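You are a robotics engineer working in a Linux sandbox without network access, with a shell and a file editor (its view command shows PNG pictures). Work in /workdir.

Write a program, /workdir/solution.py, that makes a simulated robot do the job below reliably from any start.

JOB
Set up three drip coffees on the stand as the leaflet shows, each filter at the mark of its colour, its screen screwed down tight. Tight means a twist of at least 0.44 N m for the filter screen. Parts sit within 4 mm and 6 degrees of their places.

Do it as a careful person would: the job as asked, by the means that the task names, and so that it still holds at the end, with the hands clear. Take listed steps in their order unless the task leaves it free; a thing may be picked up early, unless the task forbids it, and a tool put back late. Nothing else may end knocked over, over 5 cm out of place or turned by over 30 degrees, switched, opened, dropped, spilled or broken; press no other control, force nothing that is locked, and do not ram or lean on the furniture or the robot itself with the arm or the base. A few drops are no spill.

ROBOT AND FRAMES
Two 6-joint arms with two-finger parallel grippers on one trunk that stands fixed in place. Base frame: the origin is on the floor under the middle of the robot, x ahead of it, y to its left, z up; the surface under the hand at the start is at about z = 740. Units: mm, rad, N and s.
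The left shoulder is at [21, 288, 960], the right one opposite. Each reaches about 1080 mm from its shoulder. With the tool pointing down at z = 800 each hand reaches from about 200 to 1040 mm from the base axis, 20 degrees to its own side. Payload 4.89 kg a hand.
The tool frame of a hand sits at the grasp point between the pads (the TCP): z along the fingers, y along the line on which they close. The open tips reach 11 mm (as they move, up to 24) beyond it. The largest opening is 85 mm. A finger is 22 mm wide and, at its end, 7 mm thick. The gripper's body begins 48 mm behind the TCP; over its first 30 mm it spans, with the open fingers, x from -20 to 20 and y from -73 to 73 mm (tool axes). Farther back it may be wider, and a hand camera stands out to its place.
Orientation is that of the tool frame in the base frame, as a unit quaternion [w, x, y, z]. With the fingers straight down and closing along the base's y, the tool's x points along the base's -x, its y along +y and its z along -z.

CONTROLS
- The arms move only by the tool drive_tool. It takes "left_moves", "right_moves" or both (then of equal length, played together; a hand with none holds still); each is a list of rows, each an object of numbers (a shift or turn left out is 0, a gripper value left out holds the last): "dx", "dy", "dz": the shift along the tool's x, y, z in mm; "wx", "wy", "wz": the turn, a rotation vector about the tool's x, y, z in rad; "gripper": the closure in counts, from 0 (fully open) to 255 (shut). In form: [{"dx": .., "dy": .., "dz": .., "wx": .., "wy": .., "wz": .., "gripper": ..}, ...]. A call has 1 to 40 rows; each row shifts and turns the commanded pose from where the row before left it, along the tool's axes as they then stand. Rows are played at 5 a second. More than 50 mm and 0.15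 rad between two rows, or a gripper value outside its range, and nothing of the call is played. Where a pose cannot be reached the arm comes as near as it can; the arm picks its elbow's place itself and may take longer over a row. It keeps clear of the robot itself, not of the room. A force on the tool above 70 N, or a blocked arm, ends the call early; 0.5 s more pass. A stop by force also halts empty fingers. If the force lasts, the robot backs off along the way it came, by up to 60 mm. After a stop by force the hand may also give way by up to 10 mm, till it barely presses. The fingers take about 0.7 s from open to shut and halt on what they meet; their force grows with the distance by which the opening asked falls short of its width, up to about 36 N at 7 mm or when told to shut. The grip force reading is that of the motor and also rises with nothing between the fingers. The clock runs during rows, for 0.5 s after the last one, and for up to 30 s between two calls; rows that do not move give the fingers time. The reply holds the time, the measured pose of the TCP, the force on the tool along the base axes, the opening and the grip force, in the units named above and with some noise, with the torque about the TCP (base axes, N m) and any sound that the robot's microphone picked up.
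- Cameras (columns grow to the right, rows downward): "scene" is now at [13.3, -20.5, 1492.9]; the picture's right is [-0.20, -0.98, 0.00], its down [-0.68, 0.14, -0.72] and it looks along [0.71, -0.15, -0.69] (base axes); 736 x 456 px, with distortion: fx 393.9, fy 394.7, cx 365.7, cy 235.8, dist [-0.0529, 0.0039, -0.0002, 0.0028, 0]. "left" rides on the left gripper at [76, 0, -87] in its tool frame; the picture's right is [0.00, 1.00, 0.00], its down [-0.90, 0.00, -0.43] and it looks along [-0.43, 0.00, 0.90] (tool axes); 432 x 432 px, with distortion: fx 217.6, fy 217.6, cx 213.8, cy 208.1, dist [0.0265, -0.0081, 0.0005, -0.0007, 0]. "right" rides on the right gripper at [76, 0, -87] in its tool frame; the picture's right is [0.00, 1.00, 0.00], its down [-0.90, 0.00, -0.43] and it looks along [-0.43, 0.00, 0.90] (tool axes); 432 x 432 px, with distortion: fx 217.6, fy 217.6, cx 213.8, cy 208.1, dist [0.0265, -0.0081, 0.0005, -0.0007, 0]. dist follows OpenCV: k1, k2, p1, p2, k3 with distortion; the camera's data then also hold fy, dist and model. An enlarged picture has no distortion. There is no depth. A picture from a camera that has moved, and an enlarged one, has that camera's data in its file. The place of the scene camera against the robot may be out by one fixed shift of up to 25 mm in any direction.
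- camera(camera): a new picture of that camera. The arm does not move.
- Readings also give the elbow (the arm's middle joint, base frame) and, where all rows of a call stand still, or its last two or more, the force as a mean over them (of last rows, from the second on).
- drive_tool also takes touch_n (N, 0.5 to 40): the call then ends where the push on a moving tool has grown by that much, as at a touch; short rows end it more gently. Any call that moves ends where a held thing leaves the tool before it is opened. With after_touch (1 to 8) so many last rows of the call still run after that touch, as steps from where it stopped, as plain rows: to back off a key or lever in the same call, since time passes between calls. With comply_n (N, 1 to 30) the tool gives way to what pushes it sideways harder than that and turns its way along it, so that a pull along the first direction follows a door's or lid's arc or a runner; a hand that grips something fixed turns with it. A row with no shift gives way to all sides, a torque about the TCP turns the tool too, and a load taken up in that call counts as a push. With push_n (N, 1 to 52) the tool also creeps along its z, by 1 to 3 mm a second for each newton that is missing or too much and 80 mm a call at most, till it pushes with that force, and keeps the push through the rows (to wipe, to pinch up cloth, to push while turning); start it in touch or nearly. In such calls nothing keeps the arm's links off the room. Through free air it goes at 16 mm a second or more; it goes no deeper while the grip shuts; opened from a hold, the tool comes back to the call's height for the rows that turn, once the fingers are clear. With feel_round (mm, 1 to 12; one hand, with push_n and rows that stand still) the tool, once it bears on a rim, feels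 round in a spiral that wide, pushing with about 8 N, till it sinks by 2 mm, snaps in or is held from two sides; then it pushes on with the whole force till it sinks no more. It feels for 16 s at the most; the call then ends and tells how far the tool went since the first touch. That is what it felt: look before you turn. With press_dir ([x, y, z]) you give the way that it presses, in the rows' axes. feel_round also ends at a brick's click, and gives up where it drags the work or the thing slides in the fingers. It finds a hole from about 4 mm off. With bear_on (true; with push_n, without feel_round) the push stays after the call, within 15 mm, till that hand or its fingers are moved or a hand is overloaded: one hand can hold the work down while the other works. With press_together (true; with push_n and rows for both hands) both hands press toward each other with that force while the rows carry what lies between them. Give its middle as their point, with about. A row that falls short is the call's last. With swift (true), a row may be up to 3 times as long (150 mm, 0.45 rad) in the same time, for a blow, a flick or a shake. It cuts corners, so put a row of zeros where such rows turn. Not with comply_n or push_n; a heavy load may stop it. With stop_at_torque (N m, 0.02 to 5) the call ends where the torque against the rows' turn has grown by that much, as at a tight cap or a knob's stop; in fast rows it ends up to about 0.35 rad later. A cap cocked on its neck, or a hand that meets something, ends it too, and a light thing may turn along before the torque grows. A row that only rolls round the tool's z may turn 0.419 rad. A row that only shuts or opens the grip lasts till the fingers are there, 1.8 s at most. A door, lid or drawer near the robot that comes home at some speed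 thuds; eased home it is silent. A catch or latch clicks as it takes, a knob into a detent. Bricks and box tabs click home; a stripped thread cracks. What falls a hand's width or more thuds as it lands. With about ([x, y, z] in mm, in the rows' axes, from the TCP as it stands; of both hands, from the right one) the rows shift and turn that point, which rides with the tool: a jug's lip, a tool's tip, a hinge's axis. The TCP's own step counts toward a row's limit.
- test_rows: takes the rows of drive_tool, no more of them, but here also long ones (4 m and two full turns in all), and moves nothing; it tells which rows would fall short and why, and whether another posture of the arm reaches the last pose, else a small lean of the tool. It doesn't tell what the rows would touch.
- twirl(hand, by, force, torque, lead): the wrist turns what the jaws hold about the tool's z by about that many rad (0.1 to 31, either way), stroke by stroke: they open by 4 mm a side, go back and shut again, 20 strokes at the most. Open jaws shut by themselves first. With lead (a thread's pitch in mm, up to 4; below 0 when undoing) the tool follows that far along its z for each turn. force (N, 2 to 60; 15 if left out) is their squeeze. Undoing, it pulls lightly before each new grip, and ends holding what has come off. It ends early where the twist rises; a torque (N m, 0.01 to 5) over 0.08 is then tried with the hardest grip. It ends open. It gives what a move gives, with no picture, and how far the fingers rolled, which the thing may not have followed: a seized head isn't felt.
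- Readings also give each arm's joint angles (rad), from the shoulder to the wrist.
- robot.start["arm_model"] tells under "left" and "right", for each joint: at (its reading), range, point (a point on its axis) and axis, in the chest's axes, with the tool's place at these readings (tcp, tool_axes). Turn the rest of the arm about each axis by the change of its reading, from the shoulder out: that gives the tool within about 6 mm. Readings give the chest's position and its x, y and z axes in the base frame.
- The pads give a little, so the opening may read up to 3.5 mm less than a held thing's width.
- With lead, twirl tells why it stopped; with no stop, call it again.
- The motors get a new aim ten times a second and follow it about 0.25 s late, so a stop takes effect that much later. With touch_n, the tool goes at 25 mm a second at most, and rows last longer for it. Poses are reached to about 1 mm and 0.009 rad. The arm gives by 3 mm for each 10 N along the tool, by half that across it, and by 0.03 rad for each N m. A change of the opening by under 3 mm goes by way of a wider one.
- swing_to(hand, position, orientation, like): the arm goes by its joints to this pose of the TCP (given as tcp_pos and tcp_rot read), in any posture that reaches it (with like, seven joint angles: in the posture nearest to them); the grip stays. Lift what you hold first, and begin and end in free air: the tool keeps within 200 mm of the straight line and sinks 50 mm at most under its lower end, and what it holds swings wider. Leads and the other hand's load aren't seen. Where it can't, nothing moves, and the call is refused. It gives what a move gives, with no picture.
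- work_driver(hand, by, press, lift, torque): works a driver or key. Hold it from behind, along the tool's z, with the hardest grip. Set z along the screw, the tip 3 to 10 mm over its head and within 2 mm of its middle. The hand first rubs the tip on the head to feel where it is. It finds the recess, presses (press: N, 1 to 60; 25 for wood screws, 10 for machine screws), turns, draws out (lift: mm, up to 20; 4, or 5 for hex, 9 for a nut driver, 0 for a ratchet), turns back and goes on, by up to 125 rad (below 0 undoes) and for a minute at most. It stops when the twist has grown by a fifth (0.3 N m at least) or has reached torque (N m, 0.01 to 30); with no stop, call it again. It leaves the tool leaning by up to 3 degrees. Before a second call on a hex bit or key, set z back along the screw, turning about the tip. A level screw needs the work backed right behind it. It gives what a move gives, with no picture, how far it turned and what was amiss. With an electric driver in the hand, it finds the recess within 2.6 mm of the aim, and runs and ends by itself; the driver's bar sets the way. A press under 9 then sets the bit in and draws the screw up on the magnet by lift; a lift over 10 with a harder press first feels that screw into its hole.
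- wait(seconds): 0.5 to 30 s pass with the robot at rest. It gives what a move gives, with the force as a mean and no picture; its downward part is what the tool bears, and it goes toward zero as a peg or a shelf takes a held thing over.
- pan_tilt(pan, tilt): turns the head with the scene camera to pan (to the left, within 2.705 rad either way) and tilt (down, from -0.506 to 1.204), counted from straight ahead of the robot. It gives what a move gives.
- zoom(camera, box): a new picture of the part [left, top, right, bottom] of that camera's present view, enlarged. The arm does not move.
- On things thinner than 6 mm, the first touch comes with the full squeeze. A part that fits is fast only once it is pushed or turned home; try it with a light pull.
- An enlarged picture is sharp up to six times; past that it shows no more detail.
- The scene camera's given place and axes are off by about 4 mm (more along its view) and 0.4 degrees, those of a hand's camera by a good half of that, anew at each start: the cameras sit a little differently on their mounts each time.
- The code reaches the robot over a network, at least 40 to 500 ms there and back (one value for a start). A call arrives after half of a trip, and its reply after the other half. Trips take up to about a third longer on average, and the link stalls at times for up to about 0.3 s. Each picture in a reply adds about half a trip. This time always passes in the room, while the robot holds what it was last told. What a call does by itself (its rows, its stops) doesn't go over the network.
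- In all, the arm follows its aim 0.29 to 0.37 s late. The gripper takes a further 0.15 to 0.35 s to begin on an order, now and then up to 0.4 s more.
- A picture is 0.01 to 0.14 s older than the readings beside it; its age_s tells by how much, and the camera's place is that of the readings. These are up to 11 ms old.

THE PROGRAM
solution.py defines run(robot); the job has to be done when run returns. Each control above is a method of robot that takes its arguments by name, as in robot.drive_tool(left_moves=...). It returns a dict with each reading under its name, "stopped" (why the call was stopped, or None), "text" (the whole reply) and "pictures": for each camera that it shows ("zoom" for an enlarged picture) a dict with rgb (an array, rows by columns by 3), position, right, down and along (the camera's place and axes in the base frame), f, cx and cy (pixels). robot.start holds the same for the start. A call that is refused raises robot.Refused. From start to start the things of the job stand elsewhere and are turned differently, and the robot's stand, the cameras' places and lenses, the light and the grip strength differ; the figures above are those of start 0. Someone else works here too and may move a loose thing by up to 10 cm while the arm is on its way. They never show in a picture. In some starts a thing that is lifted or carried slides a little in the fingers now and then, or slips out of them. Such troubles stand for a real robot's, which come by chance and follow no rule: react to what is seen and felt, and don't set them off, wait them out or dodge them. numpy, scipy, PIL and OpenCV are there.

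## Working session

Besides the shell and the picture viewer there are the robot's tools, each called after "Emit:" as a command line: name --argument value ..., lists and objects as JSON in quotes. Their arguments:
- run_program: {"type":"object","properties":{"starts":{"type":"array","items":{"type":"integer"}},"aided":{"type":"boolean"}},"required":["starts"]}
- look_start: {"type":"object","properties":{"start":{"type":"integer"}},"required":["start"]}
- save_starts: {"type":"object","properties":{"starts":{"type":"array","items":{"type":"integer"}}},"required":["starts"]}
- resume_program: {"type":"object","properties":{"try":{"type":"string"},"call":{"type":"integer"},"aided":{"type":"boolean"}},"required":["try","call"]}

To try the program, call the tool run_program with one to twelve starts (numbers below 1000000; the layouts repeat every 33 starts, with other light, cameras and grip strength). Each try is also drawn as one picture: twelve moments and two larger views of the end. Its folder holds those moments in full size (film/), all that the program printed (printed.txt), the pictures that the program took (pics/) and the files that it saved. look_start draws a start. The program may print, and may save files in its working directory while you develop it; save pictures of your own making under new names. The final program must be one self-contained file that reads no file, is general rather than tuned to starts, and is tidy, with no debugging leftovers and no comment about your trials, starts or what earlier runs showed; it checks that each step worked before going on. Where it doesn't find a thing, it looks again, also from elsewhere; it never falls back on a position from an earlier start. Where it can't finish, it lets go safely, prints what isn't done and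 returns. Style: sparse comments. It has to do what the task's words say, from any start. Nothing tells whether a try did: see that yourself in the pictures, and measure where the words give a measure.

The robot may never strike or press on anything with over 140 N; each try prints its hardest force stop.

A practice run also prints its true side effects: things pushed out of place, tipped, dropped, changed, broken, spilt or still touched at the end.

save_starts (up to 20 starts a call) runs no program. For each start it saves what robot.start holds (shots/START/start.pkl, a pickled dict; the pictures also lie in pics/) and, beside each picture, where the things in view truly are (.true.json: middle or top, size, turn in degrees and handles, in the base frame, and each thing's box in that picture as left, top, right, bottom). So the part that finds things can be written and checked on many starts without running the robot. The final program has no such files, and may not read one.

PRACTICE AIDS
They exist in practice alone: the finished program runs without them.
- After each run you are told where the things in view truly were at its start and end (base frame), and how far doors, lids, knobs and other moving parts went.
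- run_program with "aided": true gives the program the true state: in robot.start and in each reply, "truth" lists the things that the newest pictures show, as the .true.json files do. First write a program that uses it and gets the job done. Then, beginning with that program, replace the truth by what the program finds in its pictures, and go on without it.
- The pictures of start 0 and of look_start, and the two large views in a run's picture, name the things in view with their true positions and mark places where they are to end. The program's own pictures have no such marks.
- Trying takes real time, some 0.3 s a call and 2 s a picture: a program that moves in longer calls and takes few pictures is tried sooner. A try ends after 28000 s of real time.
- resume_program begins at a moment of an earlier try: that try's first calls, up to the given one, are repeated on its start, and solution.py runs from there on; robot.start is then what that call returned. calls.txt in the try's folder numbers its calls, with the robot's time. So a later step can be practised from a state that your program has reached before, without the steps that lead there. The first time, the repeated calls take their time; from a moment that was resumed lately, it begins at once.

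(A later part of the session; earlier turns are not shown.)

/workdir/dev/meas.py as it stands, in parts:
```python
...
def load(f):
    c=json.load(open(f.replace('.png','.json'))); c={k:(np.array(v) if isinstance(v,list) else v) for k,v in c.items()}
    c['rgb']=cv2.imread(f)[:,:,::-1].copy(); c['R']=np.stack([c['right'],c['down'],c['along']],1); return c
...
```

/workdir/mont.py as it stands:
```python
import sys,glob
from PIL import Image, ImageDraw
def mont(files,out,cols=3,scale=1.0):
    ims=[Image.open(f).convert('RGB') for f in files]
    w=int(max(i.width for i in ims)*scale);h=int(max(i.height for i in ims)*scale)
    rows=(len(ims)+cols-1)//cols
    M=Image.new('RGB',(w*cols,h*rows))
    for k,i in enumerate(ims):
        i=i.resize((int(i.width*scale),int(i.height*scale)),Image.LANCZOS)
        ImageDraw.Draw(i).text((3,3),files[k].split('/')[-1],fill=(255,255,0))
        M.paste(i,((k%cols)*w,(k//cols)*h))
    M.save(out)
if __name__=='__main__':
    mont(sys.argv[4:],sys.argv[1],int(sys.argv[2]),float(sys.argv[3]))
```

Emit:
run_program --starts '[0,1,2,3]' --aided true

```text
start 0: the program ran to its end; ended at 5 s after 6 calls; force stops 0; side effects: none; picture: runs/015_start0/film.png
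truly, at the start (base frame, mm): coffee stand middle [817.0, -193.0, 752.0], turned 0.0 degrees; milk glass middle [957.0, 295.0, 781.0], turned 177.0 degrees; red drip saucer middle [673.0, 214.0, 756.0], turned -101.0 degrees; red filter cup middle [997.0, -469.0, 765.0], turned -100.0 degrees; red filter lid middle [633.0, -302.0, 758.0], turned 63.0 degrees; milk glass middle [920.0, 199.0, 784.0], turned -130.0 degrees; gold drip saucer middle [693.0, -26.0, 749.0], turned 126.0 degrees; gold filter cup middle [1090.0, -517.0, 765.0], turned -63.0 degrees; gold filter lid middle [852.0, -412.0, 766.0], turned 165.0 degrees; milk glass middle [908.0, 98.0, 784.0], turned 109.0 degrees; blue drip saucer middle [775.0, 103.0, 757.0], turned -171.0 degrees; blue filter cup middle [949.0, -348.0, 772.0], turned -90.0 degrees; blue filter lid middle [906.0, -66.0, 758.0], turned 36.0 degrees; filter screen middle [754.0, -365.0, 769.0], turned -166.0 degrees; filter screen middle [818.0, -501.0, 769.0], turned -89.0 degrees; filter screen middle [834.0, -660.0, 761.0], turned -152.0 degrees
truly, at the end (base frame, mm): coffee stand middle [817.0, -193.0, 752.0], turned 0.0 degrees; milk glass middle [957.0, 295.0, 781.0], turned 177.0 degrees; red drip saucer middle [673.0, 214.0, 756.0], turned -101.0 degrees; red filter cup middle [997.0, -469.0, 765.0], turned -100.0 degrees; red filter lid middle [633.0, -302.0, 758.0], turned 63.0 degrees; milk glass middle [920.0, 199.0, 784.0], turned -130.0 degrees; gold drip saucer middle [693.0, -26.0, 749.0], turned 126.0 degrees; gold filter cup middle [1090.0, -517.0, 765.0], turned -63.0 degrees; gold filter lid middle [852.0, -412.0, 766.0], turned 165.0 degrees; milk glass middle [908.0, 98.0, 784.0], turned 109.0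 degrees; blue drip saucer middle [775.0, 103.0, 757.0], turned -171.0 degrees; blue filter cup middle [949.0, -348.0, 772.0], turned -90.0 degrees; blue filter lid middle [906.0, -66.0, 758.0], turned 36.0 degrees; filter screen middle [754.0, -365.0, 769.0], turned -166.0 degrees; filter screen middle [818.0, -501.0, 769.0], turned -89.0 degrees; filter screen middle [834.0, -660.0, 761.0], turned -152.0 degrees

start 1: the program ran to its end; ended at 4 s after 6 calls; force stops 0; side effects: none; picture: runs/015_start1/film.png
truly, at the start (base frame, mm): coffee stand middle [827.0, -67.0, 752.0], turned 39.0 degrees; milk glass middle [962.0, 333.0, 784.0], turned -32.0 degrees; red drip saucer middle [815.0, 245.0, 757.0], turned -90.0 degrees; red filter cup middle [1003.0, -499.0, 770.0], turned 86.0 degrees; red filter lid middle [741.0, -440.0, 766.0], turned 33.0 degrees; milk glass middle [1032.0, 456.0, 776.0], turned -135.0 degrees; gold drip saucer middle [899.0, 135.0, 757.0], turned 129.0 degrees; gold filter cup middle [1074.0, -369.0, 765.0], turned -112.0 degrees; gold filter lid middle [830.0, -594.0, 758.0], turned -24.0 degrees; milk glass middle [693.0, 183.0, 776.0], turned 102.0 degrees; blue drip saucer middle [755.0, 434.0, 752.0], turned -90.0 degrees; blue filter cup middle [961.0, -344.0, 773.0], turned -94.0 degrees; blue filter lid middle [718.0, -300.0, 763.0], turned 0.0 degrees; filter screen middle [832.0, -321.0, 769.0], turned -174.0 degrees; filter screen middle [858.0, -383.0, 769.0], turned -89.0 degrees; filter screen middle [846.0, -444.0, 769.0], turned 95.0 degrees
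truly, at the end (base frame, mm): coffee stand middle [827.0, -67.0, 752.0], turned 39.0 degrees; milk glass middle [962.0, 333.0, 784.0], turned -32.0 degrees; red drip saucer middle [815.0, 245.0, 757.0], turned -90.0 degrees; red filter cup middle [1003.0, -499.0, 770.0], turned 86.0 degrees; red filter lid middle [741.0, -440.0, 766.0], turned 33.0 degrees; milk glass middle [1032.0, 456.0, 776.0], turned -135.0 degrees; gold drip saucer middle [899.0, 135.0, 757.0], turned 129.0 degrees; gold filter cup middle [1074.0, -369.0, 765.0], turned -112.0 degrees; gold filter lid middle [830.0, -594.0, 758.0], turned -24.0 degrees; milk glass middle [693.0, 183.0, 776.0], turned 102.0 degrees; blue drip saucer middle [755.0, 434.0, 752.0], turned -90.0 degrees; blue filter cup middle [961.0, -344.0, 773.0], turned -94.0 degrees; blue filter lid middle [718.0, -300.0, 763.0], turned 0.0 degrees; filter screen middle [832.0, -321.0, 769.0], turned -174.0 degrees; filter screen middle [858.0, -383.0, 769.0], turned -89.0 degrees; filter screen middle [846.0, -444.0, 769.0], turned 95.0 degrees

start 2: the program ran to its end; ended at 5 s after 6 calls; force stops 0; side effects: none; picture: runs/015_start2/film.png
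truly, at the start (base frame, mm): coffee stand middle [825.0, -170.0, 752.0], turned -90.0 degrees; milk glass middle [896.0, 45.0, 784.0], turned 120.0 degrees; red drip saucer middle [654.0, 115.0, 750.0], turned -101.0 degrees; red filter cup middle [1054.0, -660.0, 765.0], turned -1.0 degrees; red filter lid middle [637.0, -512.0, 758.0], turned 38.0 degrees; milk glass middle [1053.0, 185.0, 776.0], turned -151.0 degrees; gold drip saucer middle [793.0, 139.0, 757.0], turned -71.0 degrees; gold filter cup middle [693.0, -95.0, 765.0], turned -103.0 degrees; gold filter lid middle [1014.0, -452.0, 758.0], turned -21.0 degrees; milk glass middle [671.0, 254.0, 780.0], turned 163.0 degrees; blue drip saucer middle [915.0, 333.0, 752.0], turned 12.0 degrees; blue filter cup middle [665.0, -628.0, 769.0], turned -135.0 degrees; blue filter lid middle [693.0, -357.0, 766.0], turned -77.0 degrees; filter screen middle [889.0, -350.0, 769.0], turned 154.0 degrees; filter screen middle [799.0, -521.0, 769.0], turned -170.0 degrees; filter screen middle [791.0, -596.0, 769.0], turned -85.0 degrees
truly, at the end (base frame, mm): coffee stand middle [825.0, -170.0, 752.0], turned -90.0 degrees; milk glass middle [896.0, 45.0, 784.0], turned 120.0 degrees; red drip saucer middle [654.0, 115.0, 750.0], turned -101.0 degrees; red filter cup middle [1054.0, -660.0, 765.0], turned -1.0 degrees; red filter lid middle [637.0, -512.0, 758.0], turned 38.0 degrees; milk glass middle [1053.0, 185.0, 776.0], turned -151.0 degrees; gold drip saucer middle [793.0, 139.0, 757.0], turned -71.0 degrees; gold filter cup middle [693.0, -95.0, 765.0], turned -103.0 degrees; gold filter lid middle [1014.0, -452.0, 758.0], turned -21.0 degrees; milk glass middle [671.0, 254.0, 780.0], turned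 163.0 degrees; blue drip saucer middle [915.0, 333.0, 752.0], turned 12.0 degrees; blue filter cup middle [665.0, -628.0, 769.0], turned -135.0 degrees; blue filter lid middle [693.0, -357.0, 766.0], turned -77.0 degrees; filter screen middle [889.0, -350.0, 769.0], turned 154.0 degrees; filter screen middle [799.0, -521.0, 769.0], turned -170.0 degrees; filter screen middle [791.0, -596.0, 769.0], turned -85.0 degrees

start 3: the program ran to its end; ended at 4 s after 6 calls; force stops 0; side effects: none; picture: runs/015_start3/film.png
truly, at the start (base frame, mm): coffee stand middle [825.0, -70.0, 752.0], turned -90.0 degrees; milk glass middle [1020.0, 222.0, 776.0], turned 105.0 degrees; red drip saucer middle [739.0, 136.0, 757.0], turned -174.0 degrees; red filter cup middle [650.0, -318.0, 765.0], turned -58.0 degrees; red filter lid middle [707.0, -411.0, 766.0], turned 77.0 degrees; milk glass middle [858.0, 272.0, 784.0], turned -179.0 degrees; gold drip saucer middle [727.0, 353.0, 757.0], turned 59.0 degrees; gold filter cup middle [692.0, -116.0, 765.0], turned 0.0 degrees; gold filter lid middle [689.0, -591.0, 758.0], turned 6.0 degrees; milk glass middle [940.0, -12.0, 776.0], turned 172.0 degrees; blue drip saucer middle [940.0, 436.0, 752.0], turned -91.0 degrees; blue filter cup middle [970.0, -380.0, 765.0], turned 14.0 degrees; blue filter lid middle [687.0, 19.0, 758.0], turned -160.0 degrees; filter screen middle [809.0, -264.0, 769.0], turned -78.0 degrees; filter screen middle [892.0, -442.0, 769.0], turned -50.0 degrees; filter screen middle [741.0, -493.0, 769.0], turned -37.0 degrees
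truly, at the end (base frame, mm): coffee stand middle [825.0, -70.0, 752.0], turned -90.0 degrees; milk glass middle [1020.0, 222.0, 776.0], turned 105.0 degrees; red drip saucer middle [739.0, 136.0, 757.0], turned -174.0 degrees; red filter cup middle [650.0, -318.0, 765.0], turned -58.0 degrees; red filter lid middle [707.0, -411.0, 766.0], turned 77.0 degrees; milk glass middle [858.0, 272.0, 784.0], turned -179.0 degrees; gold drip saucer middle [727.0, 353.0, 757.0], turned 59.0 degrees; gold filter cup middle [692.0, -116.0, 765.0], turned 0.0 degrees; gold filter lid middle [689.0, -591.0, 758.0], turned 6.0 degrees; milk glass middle [940.0, -12.0, 776.0], turned 172.0 degrees; blue drip saucer middle [940.0, 436.0, 752.0], turned -91.0 degrees; blue filter cup middle [970.0, -380.0, 765.0], turned 14.0 degrees; blue filter lid middle [687.0, 19.0, 758.0], turned -160.0 degrees; filter screen middle [809.0, -264.0, 769.0], turned -78.0 degrees; filter screen middle [892.0, -442.0, 769.0], turned -50.0 degrees; filter screen middle [741.0, -493.0, 769.0], turned -37.0 degrees
```

```bash
cd /workdir; ls runs; ls runs/015_start0 runs/015_start0/pics
```

```text
002_start0
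003_start3
004_start3
005_start3
006_start3
007_start3
008_start3
009_start3
010_start3
011_start3
012_start3
013_start3
014_start13
015_start0
015_start1
015_start2
015_start3
runs/015_start0:
calls.txt
film
film.png
pics
printed.txt
solution.py
survey.pkl

runs/015_start0/pics:
000_left.json
000_left.png
000_right.json
000_right.png
000_scene.json
000_scene.png
003_scene.json
003_scene.png
004_zoom.json
004_zoom.png
005_zoom.json
005_zoom.png
006_zoom.json
006_zoom.png
```

```bash
cd /workdir; python mont.py pics/m1.png 2 1 runs/015_start0/pics/00[3456]*.png runs/015_start1/pics/00[46]*.png
```

```text
(no output)
```

View /workdir/pics/m1.png

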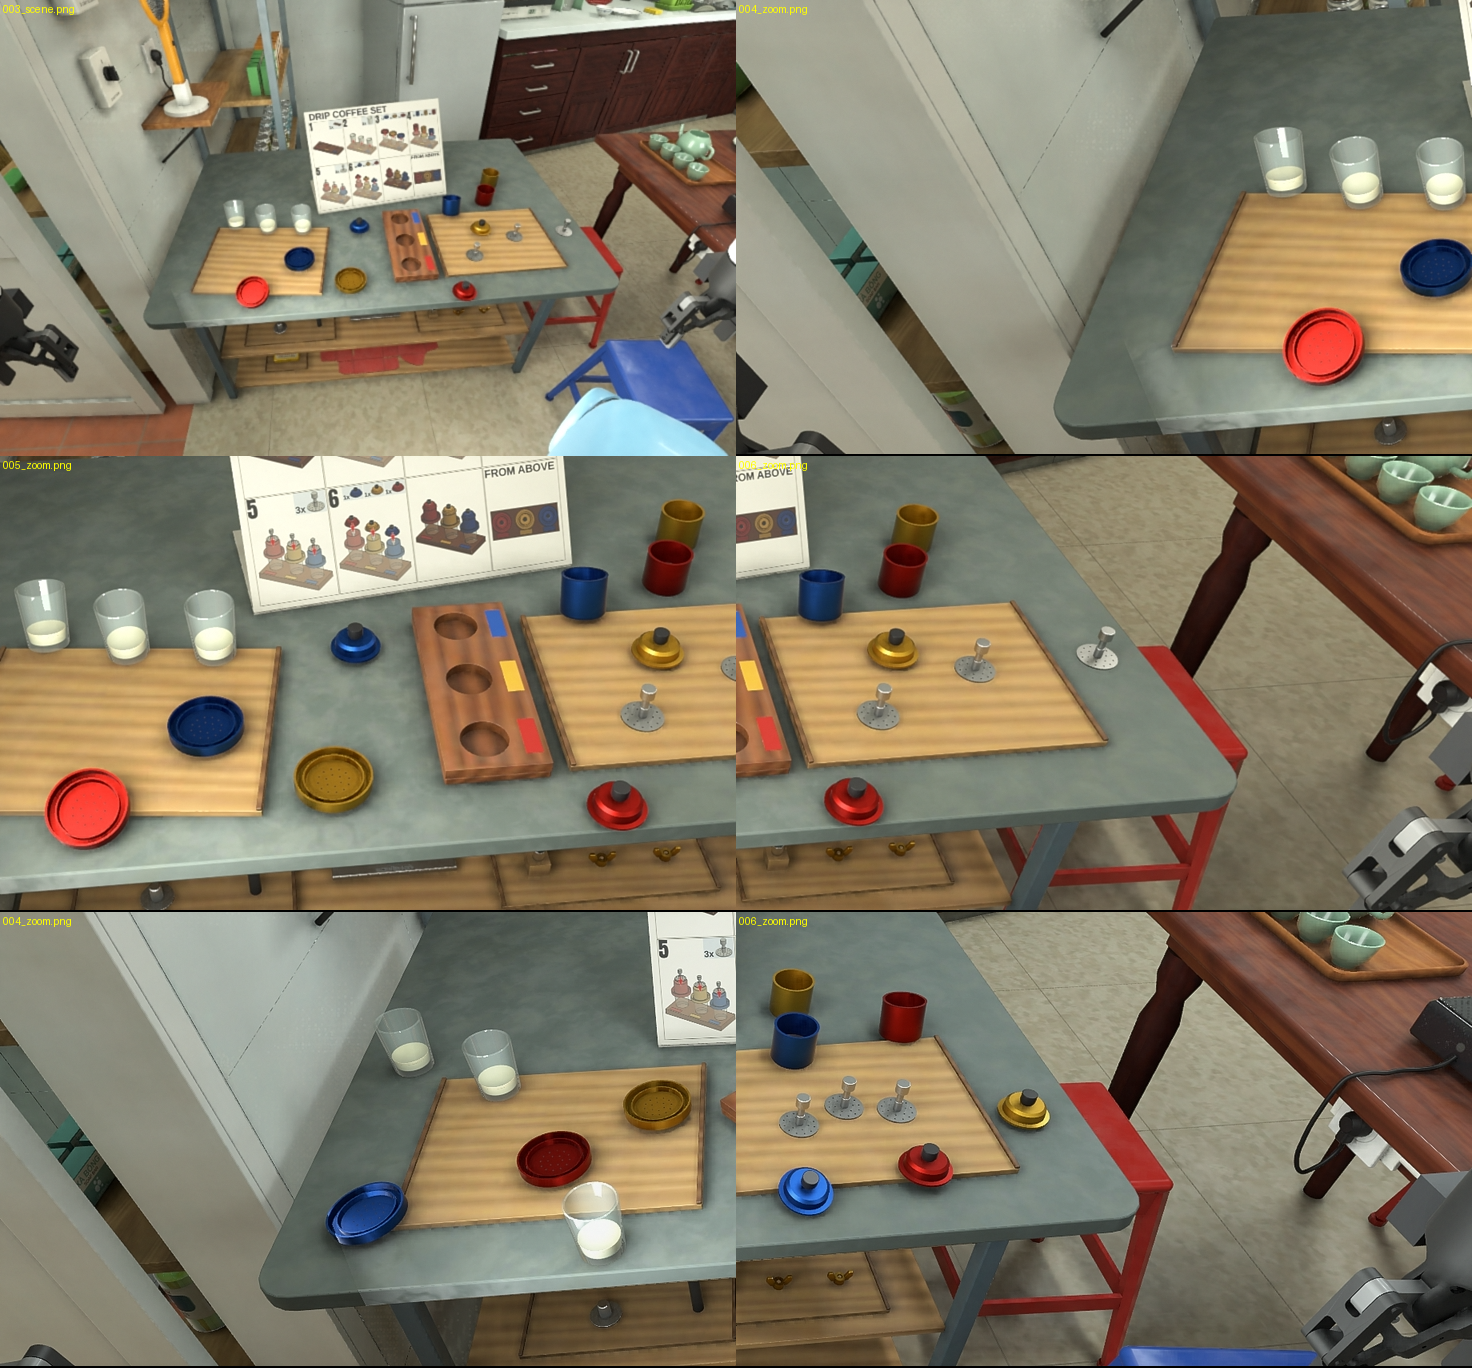

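```bash
cd /workdir; python - <<'E'
import cv2
ims=[]
for s in (0,1,2,3):
    im=cv2.imread(f'runs/015_start{s}/pics/003_scene.png')
    ims.append(im)
import numpy as np
a=cv2.resize(ims[0][0:440,0:330],None,fx=2.4,fy=2.4,interpolation=cv2.INTER_CUBIC)
b=cv2.resize(ims[1][0:440,30:360],None,fx=2.4,fy=2.4,interpolation=cv2.INTER_CUBIC)
cv2.imwrite('pics/m1.png',np.hstack([a,b]))
E
```

```text
(no output)
```

View /workdir/pics/m1.png

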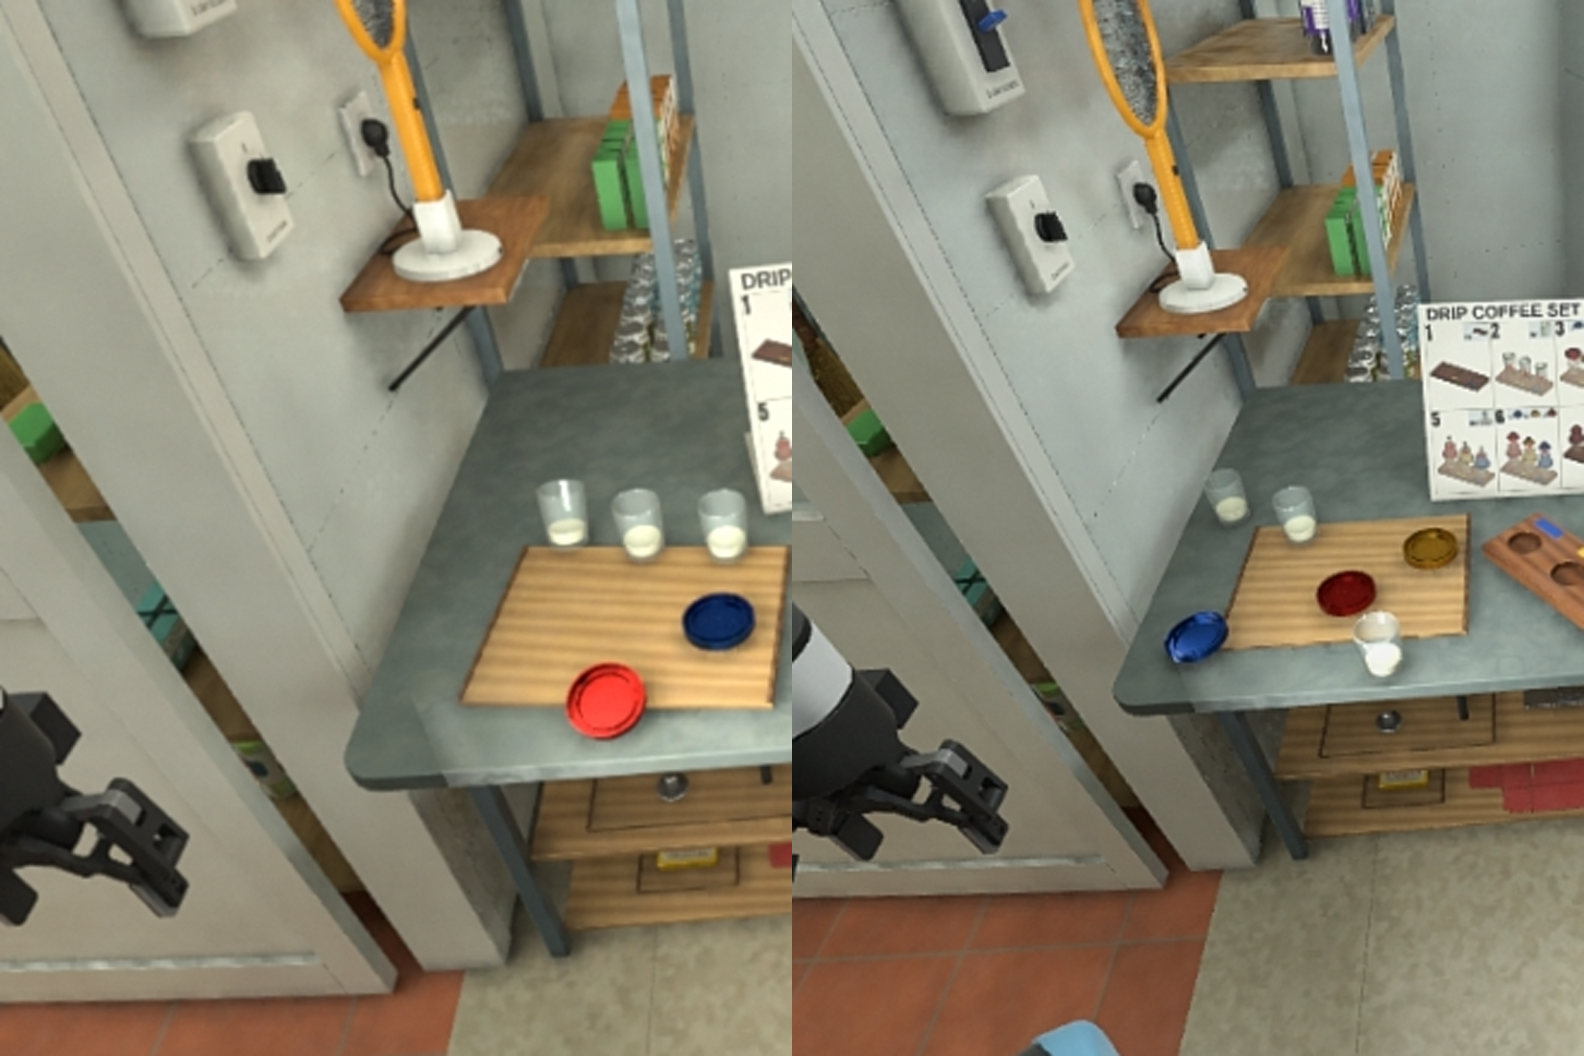

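```bash
cd /workdir; python - <<'E'
import pickle,numpy as np,cv2
def bp(k,u,v,ax,val):
    K=np.array([[k['f'],0,k['cx']],[0,k['fy'],k['cy']],[0,0,1]])
    x,y=cv2.undistortPoints(np.array([[[u,v]]],float),K,k['dist'])[0,0]
    d=k['right']*x+k['down']*y+k['along']; p=k['position']
    return np.round(p+d*(val-p[ax])/d[ax])
k=pickle.load(open('runs/015_start0/survey.pkl','rb'))[0][0]
c=bp(k,510/2.4,960/2.4,2,0);print('wall corner',c,bp(k,425/2.4,968/2.4,2,0),'door',bp(k,395/2.4,990/2.4,2,0),bp(k,0,1000/2.4,2,0))
for u,v in((500,373),(350,750),(400,788)): print('table',bp(k,u/2.4,v/2.4,2,740))
print(bp(k,617,283,2,740),bp(k,540,139,2,740))
s=bp(k,341/2.4,298/2.4,1,c[1]);print('shelf',s,bp(k,508/2.4,290/2.4,2,s[2]),'switch',bp(k,192/2.4,135/2.4,1,c[1]),'bracket',bp(k,393/2.4,388/2.4,1,c[1]))
k=pickle.load(open('runs/015_start1/survey.pkl','rb'))[0][0]
f=lambda u,v:((u-792)/2.4+30,v/2.4)
c=bp(k,*f(1257,866),2,0);print('wall corner',c)
for u,v in((1245,385),(1115,690),(1150,708)): print('table',bp(k,*f(u,v),2,740))
s=bp(k,*f(1117,326),1,c[1]);print('shelf',s,bp(k,*f(1250,318),2,s[2]))
E
```

```text
wall corner [791. 522.   0.] [789. 662.   0.] door [754. 702.   0.] [ 779. 1370.    0.]
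table [1396.  460.  740.]
table [645. 463. 740.]
table [594. 399. 740.]
[ 621. -727.  740.] [1394. -864.  740.]
shelf [1107.  522. 1011.] [1101.  322. 1011.] switch [ 946.  522. 1248.] bracket [1154.  522.  860.]
wall corner [850. 613.   0.]
table [1503.  570.  740.]
table [696. 543. 740.]
table [662. 487. 740.]
shelf [1192.  613. 1011.] [1190.  408. 1011.]
```

```bash
mkdir -p /workdir/src; cd /workdir; cat > src/a_geom.py <<'E'
"""Sets up three drip coffees on their stand: glass, saucer, cup, screen (screwed tight), lid."""
from functools import lru_cache

import cv2
import numpy as np
from scipy.optimize import linear_sum_assignment
from scipy.spatial import cKDTree
from scipy.spatial.transform import Rotation

TABLE = 740.0
BOARD = 8.0
UP = np.array([0.0, 0.0, 1.0])
COLOURS = ('red', 'gold', 'blue')
PAINTS = COLOURS + ('dark', 'milk', 'steel', 'wood', 'paper', 'tint')


class Trouble(Exception):
    """A step did not work."""


# ---------------------------------------------------------------- geometry

def norm(v):
    return np.linalg.norm(v, axis=-1)


def unit(v):
    return v / np.maximum(norm(v), 1e-9)[..., None]


def dot(a, b):
    return (a * b).sum(-1)


def turn(vector):
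    vector = np.asarray(vector, float)
    return Rotation.from_rotvec(vector.reshape(-1, 3)).as_matrix().reshape(vector.shape + (3,))


def turn_vector(matrix):
    return Rotation.from_matrix(matrix).as_rotvec()


def spin(angle):
    return turn(np.multiply.outer(angle, UP))


def swing(a, b):
    """The shortest rotation that takes direction a to direction b."""
    axis = np.cross(a, b)
    return turn(unit(axis) * np.arctan2(norm(axis), dot(a, b))[..., None])


def angle_between(a, b):
    return np.degrees(np.arctan2(norm(np.cross(a, b)), dot(a, b)))


def apply(matrix, vector):
    return (matrix @ np.asarray(vector)[..., None])[..., 0]


def grid(*axes):
    return np.stack(np.meshgrid(*axes, indexing='ij'), -1).reshape(-1, len(axes))


def ring(radius, z, count):
    a = (np.arange(count) + 0.5) * 2 * np.pi / count
    return np.stack([radius * np.cos(a), radius * np.sin(a), np.full(count, float(z))], 1)


def ramp(x, low, high):
    return np.clip((x - low) / (high - low), 0, 1)

E
cat > src/b_shapes.py <<'E'

# ---------------------------------------------------------------- shapes

def circle_edge(radius, z, spacing, centre=(0, 0, 0)):
    points = ring(radius, z, max(10, int(2 * np.pi * radius / spacing)))
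    return points + centre, unit(np.cross(UP, points))


def line_edges(corners, spacing):
    edges = []
    for a, b in zip(np.array(corners[:-1], float), np.array(corners[1:], float)):
        count = max(1, round(norm(b - a) / spacing))
        along = (np.arange(count)[:, None] + 0.5) / count
        edges.append((a + along * (b - a), np.tile(unit(b - a), (count, 1))))
    return edges


def rectangle(x, y, width, depth, z):
    return [(x + i * width / 2, y + j * depth / 2, z) for i, j in ((-1, -1), (1, -1), (1, 1), (-1, 1), (-1, -1))]


def join(pairs):
    return tuple(np.concatenate(column) for column in zip(*pairs))


class Rigid:
    """A thing that turns only about the vertical: its edges, and spots of known paint."""

    def __init__(self, edges, spots):
        self.outline = join(edges) + join([(np.array(p, float), np.full(len(p), PAINTS.index(paint)))
                                           for paint, p in spots])

    def views(self, eye, poses):
        yield np.arange(len(poses)), spin(poses[:, 5]), self.outline


class Lathe:
    """A round part. Profiles are (radius, height, paint of the face that follows), from its foot."""

    def __init__(self, name, profile, blocks, shell=()):
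        self.name, self.blocks = name, blocks
        self.radius = max(r for r, _, _ in blocks)
        self.height = max(top for _, _, top in blocks)
        self.faces = [(np.array(a[:2], float), np.array(b[:2], float), a[2])
                      for line in (profile, shell) for a, b in zip(line, line[1:])]
        section = np.zeros((4 * 80, 4 * 45), np.uint8)
        cv2.fillPoly(section, [np.array([(4 * r, 4 * z + 8) for r, z, _ in profile], np.int32)], 1)
        self.section = cv2.erode(section, np.ones((5, 5), np.uint8)).astype(bool)

    def in_sight(self, points, eye):
        rays = points[:, None] + unit(eye - points)[:, None] * np.arange(1, 90, 0.8)[:, None]
        r = np.clip(4 * norm(rays[..., :2]) + 0.5, 0, self.section.shape[1] - 1).astype(int)
        z = np.clip(4 * rays[..., 2] + 8.5, 0, self.section.shape[0] - 1).astype(int)
        return ~self.section[z, r].any(1)

    @lru_cache(maxsize=None)
    def outline(self, elevation, distance):
        """What an eye in the part's x-z plane sees of it, about the part's middle."""
        middle = UP * self.height / 2
        eye = middle + distance * np.array([np.cos(elevation), 0, np.sin(elevation)])
        spacing = 3 if distance < 500 else 5
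        creases = {tuple(end) for face in self.faces for end in face[:2] if end[0] > 2.5}
        edges = [circle_edge(r, z, spacing) for r, z in sorted(creases)]
        spots = []
        for a, b, paint in self.faces:
            out, up = unit(b - a)[::-1] * (1, -1)
            cosine = (a[0] - up * (eye[2] - a[1]) / out) / max(eye[0], 1e-3) if out > 0.1 else 1
            if abs(cosine) < 1 and norm(b - a) > 4:
                for sine in np.sqrt(1 - cosine ** 2) * np.array([-1, 1]):
                    edges += line_edges([(r * cosine, r * sine, z) for r, z in (a, b)], 0.7 * spacing)
            for r, _, z in line_edges([(a[0], 0, a[1]), (b[0], 0, b[1])], 8)[0][0]:
                points = ring(r, z, max(3, int(r * min(norm(b - a), 8) / 14)))
                facing = dot(out * unit(points * (1, 1, 0)) + up * UP, unit(eye - points)) > 0.25
                if paint:
                    spots.append((points[facing], np.full(facing.sum(), PAINTS.index(paint))))
        (points, tangents), (spots, paints) = join(edges), join(spots)
        seen, shown = self.in_sight(points, eye), self.in_sight(spots, eye)
        return points[seen] - middle, tangents[seen], spots[shown] - middle, paints[shown]

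    def views(self, eye, poses):
        axis, to_eye = axis_of(poses), eye - poses[:, :3]
        side = unit(np.cross(axis, to_eye) + 1e-6)
        frames = np.stack([np.cross(side, axis), side, axis], -1)
        elevation = np.round(np.arcsin(np.clip(dot(axis, unit(to_eye)), -1, 1)) / 0.05)
        keys = elevation + 1j * np.round(8 * np.log(norm(to_eye)))
        for key in np.unique(keys):
            group = np.flatnonzero(keys == key)
            yield group, frames[group], self.outline(0.05 * key.real, np.exp(key.imag / 8))


def axis_of(pose):
    """A pose is x, y, z of the middle, a tilt (rotation vector about x and y) and a turn about z."""
    return turn(pose[..., 3:6] * (1, 1, 0))[..., 2]


def pose_of(middle, axis=UP):
    return np.r_[middle, turn_vector(swing(UP, axis))[:2], 0.0]


GLASS = Lathe('glass', [(0, 8, 'milk'), (22, 8, 'milk'), (22.7, 22, 'milk'), (0, 22, None)], [(28, 0, 72)],
              shell=[(24, 0, None), (28, 72, None), (25.4, 72, None)])
SAUCER = Lathe('saucer', [(r, z, 'tint') for r, z in (
    (0, 0), (24, 0), (24, 7), (40, 7), (40, 19), (37.7, 19), (37.7, 10), (31.2, 10), (31.2, 16), (29.3, 16),
    (29.3, 10), (0, 10))], [(24, 0, 7), (40, 7, 19)])
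CUP = Lathe('cup', [(0, 0, 'tint'), (28, 0, 'tint'), (28, 50, 'tint'), (25, 50, 'tint'), (25, 18, 'dark'),
                    (0, 18, None)], [(28, 0, 50)])
SCREEN = Lathe('screen', [(r, z, 'steel') for r, z in (
    (0, 0), (23, 0), (23, 2), (5, 2), (5, 15), (3.8, 15), (3.8, 30), (8, 30), (8, 42), (0, 42))],
    [(23, 0, 3), (8, 3, 42)])
LID = Lathe('lid', [(r, z, 'tint') for r, z in (
    (0, 0), (24, 0), (24, 6), (29.5, 6), (29.5, 8), (24, 8), (24, 19), (20, 22))]
    + [(9, 22, 'dark'), (9, 36, 'dark'), (0, 36, None)], [(29.5, 0, 8), (24, 8, 22), (9, 22, 36)])
TINTED = (SAUCER, CUP, LID)

STAND_SIZE = np.array([270.0, 110.0, 24.0])
WELLS = grid([-94.0, 0.0, 94.0], [8.0], [12.0])
MARKS = [grid(x + np.array([-15, 0, 15]), [-40], [12]) for x in WELLS[:, 0]]
STAND = Rigid(line_edges(rectangle(0, 0, 270, 110, 12), 10)
              + [circle_edge(25.7, 0, 5, well) for well in WELLS]
              + [edge for x in WELLS[:, 0] for edge in line_edges(rectangle(x, -40, 50, 18, 12), 6)],
              [('wood', grid([-128, -47, 47, 128], [-20, 15, 45], [12])), ('tint', np.concatenate(MARKS))])

E
cat > src/c_vision.py <<'E'

# ---------------------------------------------------------------- vision

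class Picture:
    """An enlarged picture, ready for matching: edges by direction, and how much each pixel shows each paint."""
    BINS = 12

    def __init__(self, shot, mount=np.zeros(6)):
        self.given = np.array(shot['position']), np.stack([shot['right'], shot['down'], shot['along']], 1)
        self.f, self.centre = shot['f'], np.array([shot['cx'], shot['cy']])
        self.size = np.array(shot['rgb'].shape[1::-1])
        self.remount(mount)
        self.rgb = cv2.GaussianBlur(np.asarray(shot['rgb'], np.float32), (0, 0), 0.9)
        self.find_edges()
        self.find_paints()

    def remount(self, mount):
        eye, axes = self.given
        self.eye, self.axes = eye + axes @ mount[:3], axes @ turn(mount[3:])

    def find_edges(self):
        gx, gy = (cv2.Sobel(self.rgb, cv2.CV_32F, *order) / 8 for order in ((1, 0), (0, 1)))
        channel = np.argmax(gx ** 2 + gy ** 2, -1)[..., None]
        gx, gy = (np.take_along_axis(g, channel, -1)[..., 0] for g in (gx, gy))
        strength = np.hypot(gx, gy)
        floor = max(1.5, 2.2 * np.percentile(strength, 30))
        edges = cv2.Canny(np.int16(50 * gx), np.int16(50 * gy), 50 * floor, 90 * floor, L2gradient=True)
        v, u = np.nonzero(edges)
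        heading = np.arctan2(gy[v, u], gx[v, u])
        self.gaps = np.empty((self.BINS,) + edges.shape, np.float32)
        for k, gap in enumerate(self.gaps):
            along = np.cos(2 * heading - 2 * np.pi * k / self.BINS) > 0.8
            blank = np.ones(edges.shape, np.uint8)
            blank[v[along], u[along]] = 0
            gap[:] = np.minimum(cv2.distanceTransform(blank, cv2.DIST_L2, 5), 99)
        self.gaps[:, [0, -1]] = self.gaps[:, :, [0, -1]] = 99
        self.edges = np.stack([u, v], 1).astype(float)
        self.tree = cKDTree(self.signature(self.edges, heading))

    @staticmethod
    def signature(pixels, heading):
        return np.c_[pixels, 5 * np.cos(2 * heading), 5 * np.sin(2 * heading)]

    def find_paints(self):
        r, g, b = np.moveaxis(self.rgb + 4, -1, 0)
        top = np.maximum(np.maximum(r, g), b)
        vivid = 1 - np.minimum(np.minimum(r, g), b) / top
        maps = {'red': ramp(1 - np.maximum(g, b) / r, 0.4, 0.6),
                'gold': ramp(1 - b / g, 0.42, 0.58) * ramp(g / r, 0.52, 0.62) * ramp(g / r, 1.05, 0.95),
                'blue': ramp(1 - r / b, 0.3, 0.5) * ramp(g / b, 0.95, 0.8),
                'dark': ramp(top, 150, 100) * ramp(vivid, 0.65, 0.45),
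                'milk': ramp(np.minimum(r, g), 120, 175) * ramp(vivid, 0.36, 0.26) * ramp(b / g, 1.04, 0.97),
                'steel': ramp(vivid, 0.45, 0.2),
                'wood': ramp(g / r, 0.86, 0.76) * ramp(g / r, 0.42, 0.52) * ramp(b / g, 1.1, 1.0),
                'paper': ramp(top, 140, 190) * ramp(vivid, 0.28, 0.18)}
        maps['tint'] = np.max([maps[c] for c in COLOURS], 0)
        self.paints = np.stack([maps[p] for p in PAINTS])
        self.paints[:, [0, -1]] = self.paints[:, :, [0, -1]] = 0

    def project(self, points):
        local = (points - self.eye) @ self.axes
        return self.centre + self.f * local[..., :2] / np.maximum(local[..., 2:], 1)

    def scale(self, points):
        """Pixels to a millimetre."""
        return self.f / np.maximum((points - self.eye) @ self.axes[:, 2], 1)

    def shows(self, points, border=0):
        pixels = self.project(points)
        return ((pixels > border) & (pixels < self.size - 1 - border)).all(-1)

    def read(self, maps, layer, pixels):
        u, v = np.moveaxis(np.clip(pixels + 0.5, 0, self.size - 1).astype(np.intp), -1, 0)
        return maps[layer, v, u]

    def trace(self, points, tangents):
        """Where edge points fall, and the heading of the normal there."""
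        pixels = self.project(points)
        along = self.project(points + 0.1 * tangents) - pixels
        return pixels, np.arctan2(along[..., 0], -along[..., 1])

    def batches(self, shape, poses):
        for group, frames, outline in shape.views(self.eye, poses):
            for i in range(0, len(group), 1000):
                batch = group[i:i + 1000]
                yield batch, poses[batch, None, :3], frames[i:i + 1000].transpose(0, 2, 1), outline

    def paint_match(self, shape, poses, colour='tint'):
        match = np.zeros(len(poses))
        for batch, middle, frames, (_, _, spots, paints) in self.batches(shape, poses):
            layer = np.where(paints == PAINTS.index('tint'), PAINTS.index(colour), paints)
            if len(spots):
                match[batch] = self.read(self.paints, layer, self.project(middle + spots @ frames)).mean(1)
        return match

    def edge_match(self, shape, poses, slack):
        match = np.zeros(len(poses))
        for batch, middle, frames, (points, tangents, _, _) in self.batches(shape, poses):
            pixels, heading = self.trace(middle + points @ frames, tangents @ frames)
            gap = self.read(self.gaps, np.round(heading * self.BINS / np.pi).astype(int) % self.BINS, pixels)
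            match[batch] = np.maximum(0, 1 - (gap / (1.2 + slack * self.scale(middle))) ** 2).mean(1)
        return match

    def pull(self, points, tangents, slack):
        """The picture's edges nearest to a model's: their places, normals and weights."""
        pixels, heading = self.trace(points, tangents)
        gap, nearest = self.tree.query(self.signature(pixels, heading))
        weight = 1 / (1 + (gap / (1.2 + slack * self.scale(points))) ** 2) ** 2
        return self.edges[nearest], np.stack([np.cos(heading), np.sin(heading)], 1), weight

    def fit(self, shape, pose, prior, spread, slacks=(2.5, 1.5, 1.0, 0.6, 0.4, 0.3, 0.3)):
        """Slides a model onto the edges. spread is how far each figure of the pose may be from the prior."""
        pose = pose.copy()
        for slack in slacks:
            _, (frame,), (points, tangents, _, _) = next(shape.views(self.eye, pose[None]))
            arms = points @ frame.T
            targets, normals, weight = self.pull(pose[:3] + arms, tangents @ frame.T, slack)
            pixels = self.project(pose[:3] + arms)
            slope = np.stack([dot(self.project(pose[:3] + arms + 0.01 * e) - pixels, normals) / 0.01
                              for e in np.eye(3)], 1)
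            pose += robust_step(np.c_[slope, np.cross(arms, slope)], dot(targets - pixels, normals), weight,
                                prior - pose, spread)
        return pose

    def best_fit(self, shape, poses, prior, spread, colour='tint', tries=5, slack=3.0):
        """Fits from the most likely of the poses, then from around the best; gives its score and pose."""
        rng = np.random.default_rng(0)
        jitter = np.minimum(spread, (1.5, 1.5, 1.5, 0.06, 0.06, 0.01))
        fits = []
        for stage in range(2):
            order = np.argsort(-self.edge_match(shape, poses, slack))[:tries]
            fits += [self.fit(shape, poses[i], prior, spread, np.geomspace(0.8 * slack, 0.3, 6)) for i in order]
            scores = self.edge_match(shape, np.array(fits), 0.5)
            best = fits[np.argmax(scores)]
            poses, slack = best + jitter * rng.normal(size=(300, 6)), 1.2
        return scores.max() * np.sqrt(self.paint_match(shape, best[None], colour)[0]), best


def robust_step(slope, miss, weight, to_prior, spread):
    weighted = slope.T * weight / 4
    return np.linalg.solve(weighted @ slope + np.diag(spread ** -2), weighted @ miss + to_prior / spread ** 2)


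def tilts(most):
    """Tilts about a sixth of a radian apart."""
    return np.concatenate([np.zeros((1, 3))] + [ring(0.17 * k, 0, 6 * k) for k in range(1, most + 1)])


def combine(places, turns):
    return np.c_[np.repeat(places, len(turns), 0), np.tile(turns, (len(places), 1))]


def peaks(poses, scores, apart, count):
    """Groups of good poses, best first, that lie apart from each other."""
    order = np.argsort(-scores)[:4000]
    for _ in range(count):
        if not len(order):
            return
        near = norm(poses[order, :2] - poses[order[0], :2]) < apart
        yield poses[order[near][:40]]
        order = order[~near]


RESTING = np.array([50, 50, 3, 0.25, 0.25, 1e-3])
FLAT = np.array([50, 50, 1e-2, 1e-5, 1e-5, 1.0])


def find_parts(picture, shape, colour, area):
    """(score, pose) of likely parts of one kind that stand on the given points of the table."""
    places = np.c_[area, np.full(len(area), TABLE + 5 + shape.height / 2)]
    places = places[picture.shows(places, 0.7 * shape.radius * picture.scale(places)[:, None])]
    upright = combine(places, tilts(0))
    paint = picture.paint_match(shape, upright, colour)
    upright, paint = upright[paint > 0.35], paint[paint > 0.35]
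    rough = np.sqrt(paint) * picture.edge_match(shape, upright, 4.0)
    poses = combine(upright[np.argsort(-rough)[:500], :3], tilts(2))
    scores = picture.edge_match(shape, poses, 2.5) * np.sqrt(picture.paint_match(shape, poses, colour))
    return [picture.best_fit(shape, group, group[0] * (1, 1, 1, 0, 0, 0), RESTING, colour, tries=2)
            for group in peaks(poses[scores > 0.4], scores[scores > 0.4], 25, 3 if shape in TINTED else 6)]


def find_rigid(picture, shape, poses, slack):
    paint = picture.paint_match(shape, poses)
    poses = poses[np.argsort(-paint)[:6000]]
    scores = picture.edge_match(shape, poses, slack) * picture.paint_match(shape, poses)
    return max((picture.best_fit(shape, group, group[0], FLAT, tries=3, slack=slack)
                for group in peaks(poses, scores, 25, 3)), key=lambda found: found[0])

E
cat > build.sh <<'E'
#!/bin/bash
cd /workdir; cat src/[a-y]_*.py > solution.py; if [ -n "$1" ]; then cat "$@" >> solution.py; fi; python -c "import ast;ast.parse(open('solution.py').read())"
E
chmod +x build.sh; ./build.sh
cat > dev/vt.py <<'E'
import sys,pickle,json,time,glob
sys.path.insert(0,'/workdir')
from solution import *
import solution as S
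KIND={'glass':GLASS,'saucer':SAUCER,'cup':CUP,'screen':SCREEN,'lid':LID}
def kind(name):
    sh=KIND.get(name.split()[-1]); c=name.split()[0]
    return sh,(c if c in COLOURS else 'tint')
def load(f):
    c=json.load(open(f.replace('.png','.json'))); c={k:(np.array(v) if isinstance(v,list) else v) for k,v in c.items()}
    c['rgb']=cv2.imread(f)[:,:,::-1].copy(); return c
def draw(pic,items,s=2,edges=False):
    im=np.clip(pic.rgb,0,255).astype(np.uint8)[:,:,::-1].copy()
    if edges:
        e=np.round(pic.edges).astype(int); im[e[:,1],e[:,0]]=(255,0,255)
    im=cv2.resize(im,None,fx=s,fy=s,interpolation=cv2.INTER_CUBIC)
    for shape,pose,label in items:
        _,(fr,),(pts,_,_,_)=next(shape.views(pic.eye,pose[None]))
        for p in (pic.project(pose[:3]+pts@fr.T)+.5)*s-.5: cv2.circle(im,(int(round(p[0])),int(round(p[1]))),1,(0,255,0),-1)
        p=pic.project(pose[:3])*s; cv2.putText(im,label,(int(p[0]),int(p[1])),0,.45,(0,255,255),1)
    return im
E
cat > dev/t1.py <<'E'
from vt import *
area=grid(np.arange(560,1250,4.),np.arange(-800,560,4.))
for s in sys.argv[1:]:
    D=pickle.load(open(f'runs/015_start{s}/survey.pkl','rb')); truth=D[0][1]
    for i,(k,_) in enumerate(D[1:]):
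        t0=time.time(); pic=Picture(k); items=[]; t1=time.time()
        for sh in KIND.values():
            for c in (COLOURS if sh in TINTED else ('tint',)):
                for sc,p in find_parts(pic,sh,c,area):
                    T=[t for t in truth if kind(t['name'])==(sh,c)]
                    t=min(T,key=lambda t:norm(np.array(t['centre'])-p[:3])); d=p[:3]-t['centre']
                    ok=norm(d)<30
                    if ok or sc>.45: print(s,i,'OK ' if ok else '   ',sh.name,c,round(sc,2),np.round(d) if ok else np.round(p[:3]),round(np.degrees(norm(p[3:5]))),t['tilt'] if ok else '')
                    if sc>.45: items.append((sh,p,'%.2f'%sc))
        t2=time.time()
        sc,p=find_rigid(pic,STAND,combine(grid(np.arange(600,1100,8.),np.arange(-450,250,8.),[752.]),grid([0.],[0.],np.radians(np.arange(0,360,5.)))),6.) if i==1 else (0,None)
        if i==1: print('stand',sc,np.round(p,2),truth[0]['centre'],truth[0]['yaw']); items.append((STAND,p,''))
        print('time',round(t1-t0,2),round(t2-t1,2),round(time.time()-t2,2))
        cv2.imwrite(f'pics/t{s}_{i}.png',draw(pic,items,2,True))
E
python dev/t1.py 0
```

```text
0 0 OK  glass tint 0.66 [  5. -12.  -3.] 2 0
0 0 OK  glass tint 0.66 [  5. -13.  -2.] 2 0
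0 0 OK  glass tint 0.66 [  0. -12.   0.] 15 14
0 0 OK  glass tint 0.27 [29. -4. -3.] 19 0
0 0 OK  glass tint 0.29 [ 20. -11.  -3.] 12 0
0 0 OK  glass tint 0.35 [-17. -16.  -1.] 27 14
0 0 OK  saucer red 0.65 [  0. -11.  -1.] 21 20
0 0 OK  saucer blue 0.62 [  3. -12.  -2.] 1 0
time 0.22 14.74 0.0
0 1 OK  glass tint 0.64 [  5. -13.  -2.] 1 0
0 1 OK  glass tint 0.66 [  5. -12.  -2.] 2 0
0 1 OK  glass tint 0.65 [  0. -13.   0.] 15 14
0 1 OK  saucer red 0.65 [ -0. -11.  -1.] 20 20
0 1 OK  saucer gold 0.7 [ -6. -13.   6.] 1 0
0 1 OK  saucer blue 0.65 [  2. -12.  -2.] 1 0
0 1 OK  cup red 0.65 [ -2. -18.   4.] 3 0
0 1 OK  cup gold 0.5 [ -4. -18.   4.] 1 0
0 1 OK  cup blue 0.61 [  5. -20.  -3.] 18 17
0 1 OK  screen tint 0.61 [  2. -19.  -3.] 0 0
0 1 OK  lid red 0.71 [ -5. -15.   5.] 1 0
0 1 OK  lid gold 0.66 [  4. -20.  -3.] 1 0
0 1 OK  lid blue 0.74 [ -6. -14.   5.] 2 0
stand 0.765274553461219 [ 816.97 -209.24  752.     -0.     -0.     -0.  ] [817.0, -193.0, 752.0] 0.0
time 0.17 21.7 3.46
0 2 OK  cup red 0.62 [ -2. -18.   4.] 2 0
0 2 OK  cup gold 0.49 [ -4. -17.   4.] 0 0
0 2 OK  cup blue 0.64 [  5. -19.  -3.] 18 17
0 2 OK  screen tint 0.75 [ -6. -18.   5.] 1 0
0 2 OK  screen tint 0.61 [  2. -19.  -3.] 0 0
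0 2 OK  screen tint 0.59 [  2. -21.  -3.] 1 0
0 2 OK  lid red 0.69 [ -5. -14.   5.] 1 0
0 2 OK  lid gold 0.62 [  4. -20.  -3.] 0 0
time 0.13 14.92 0.0
```

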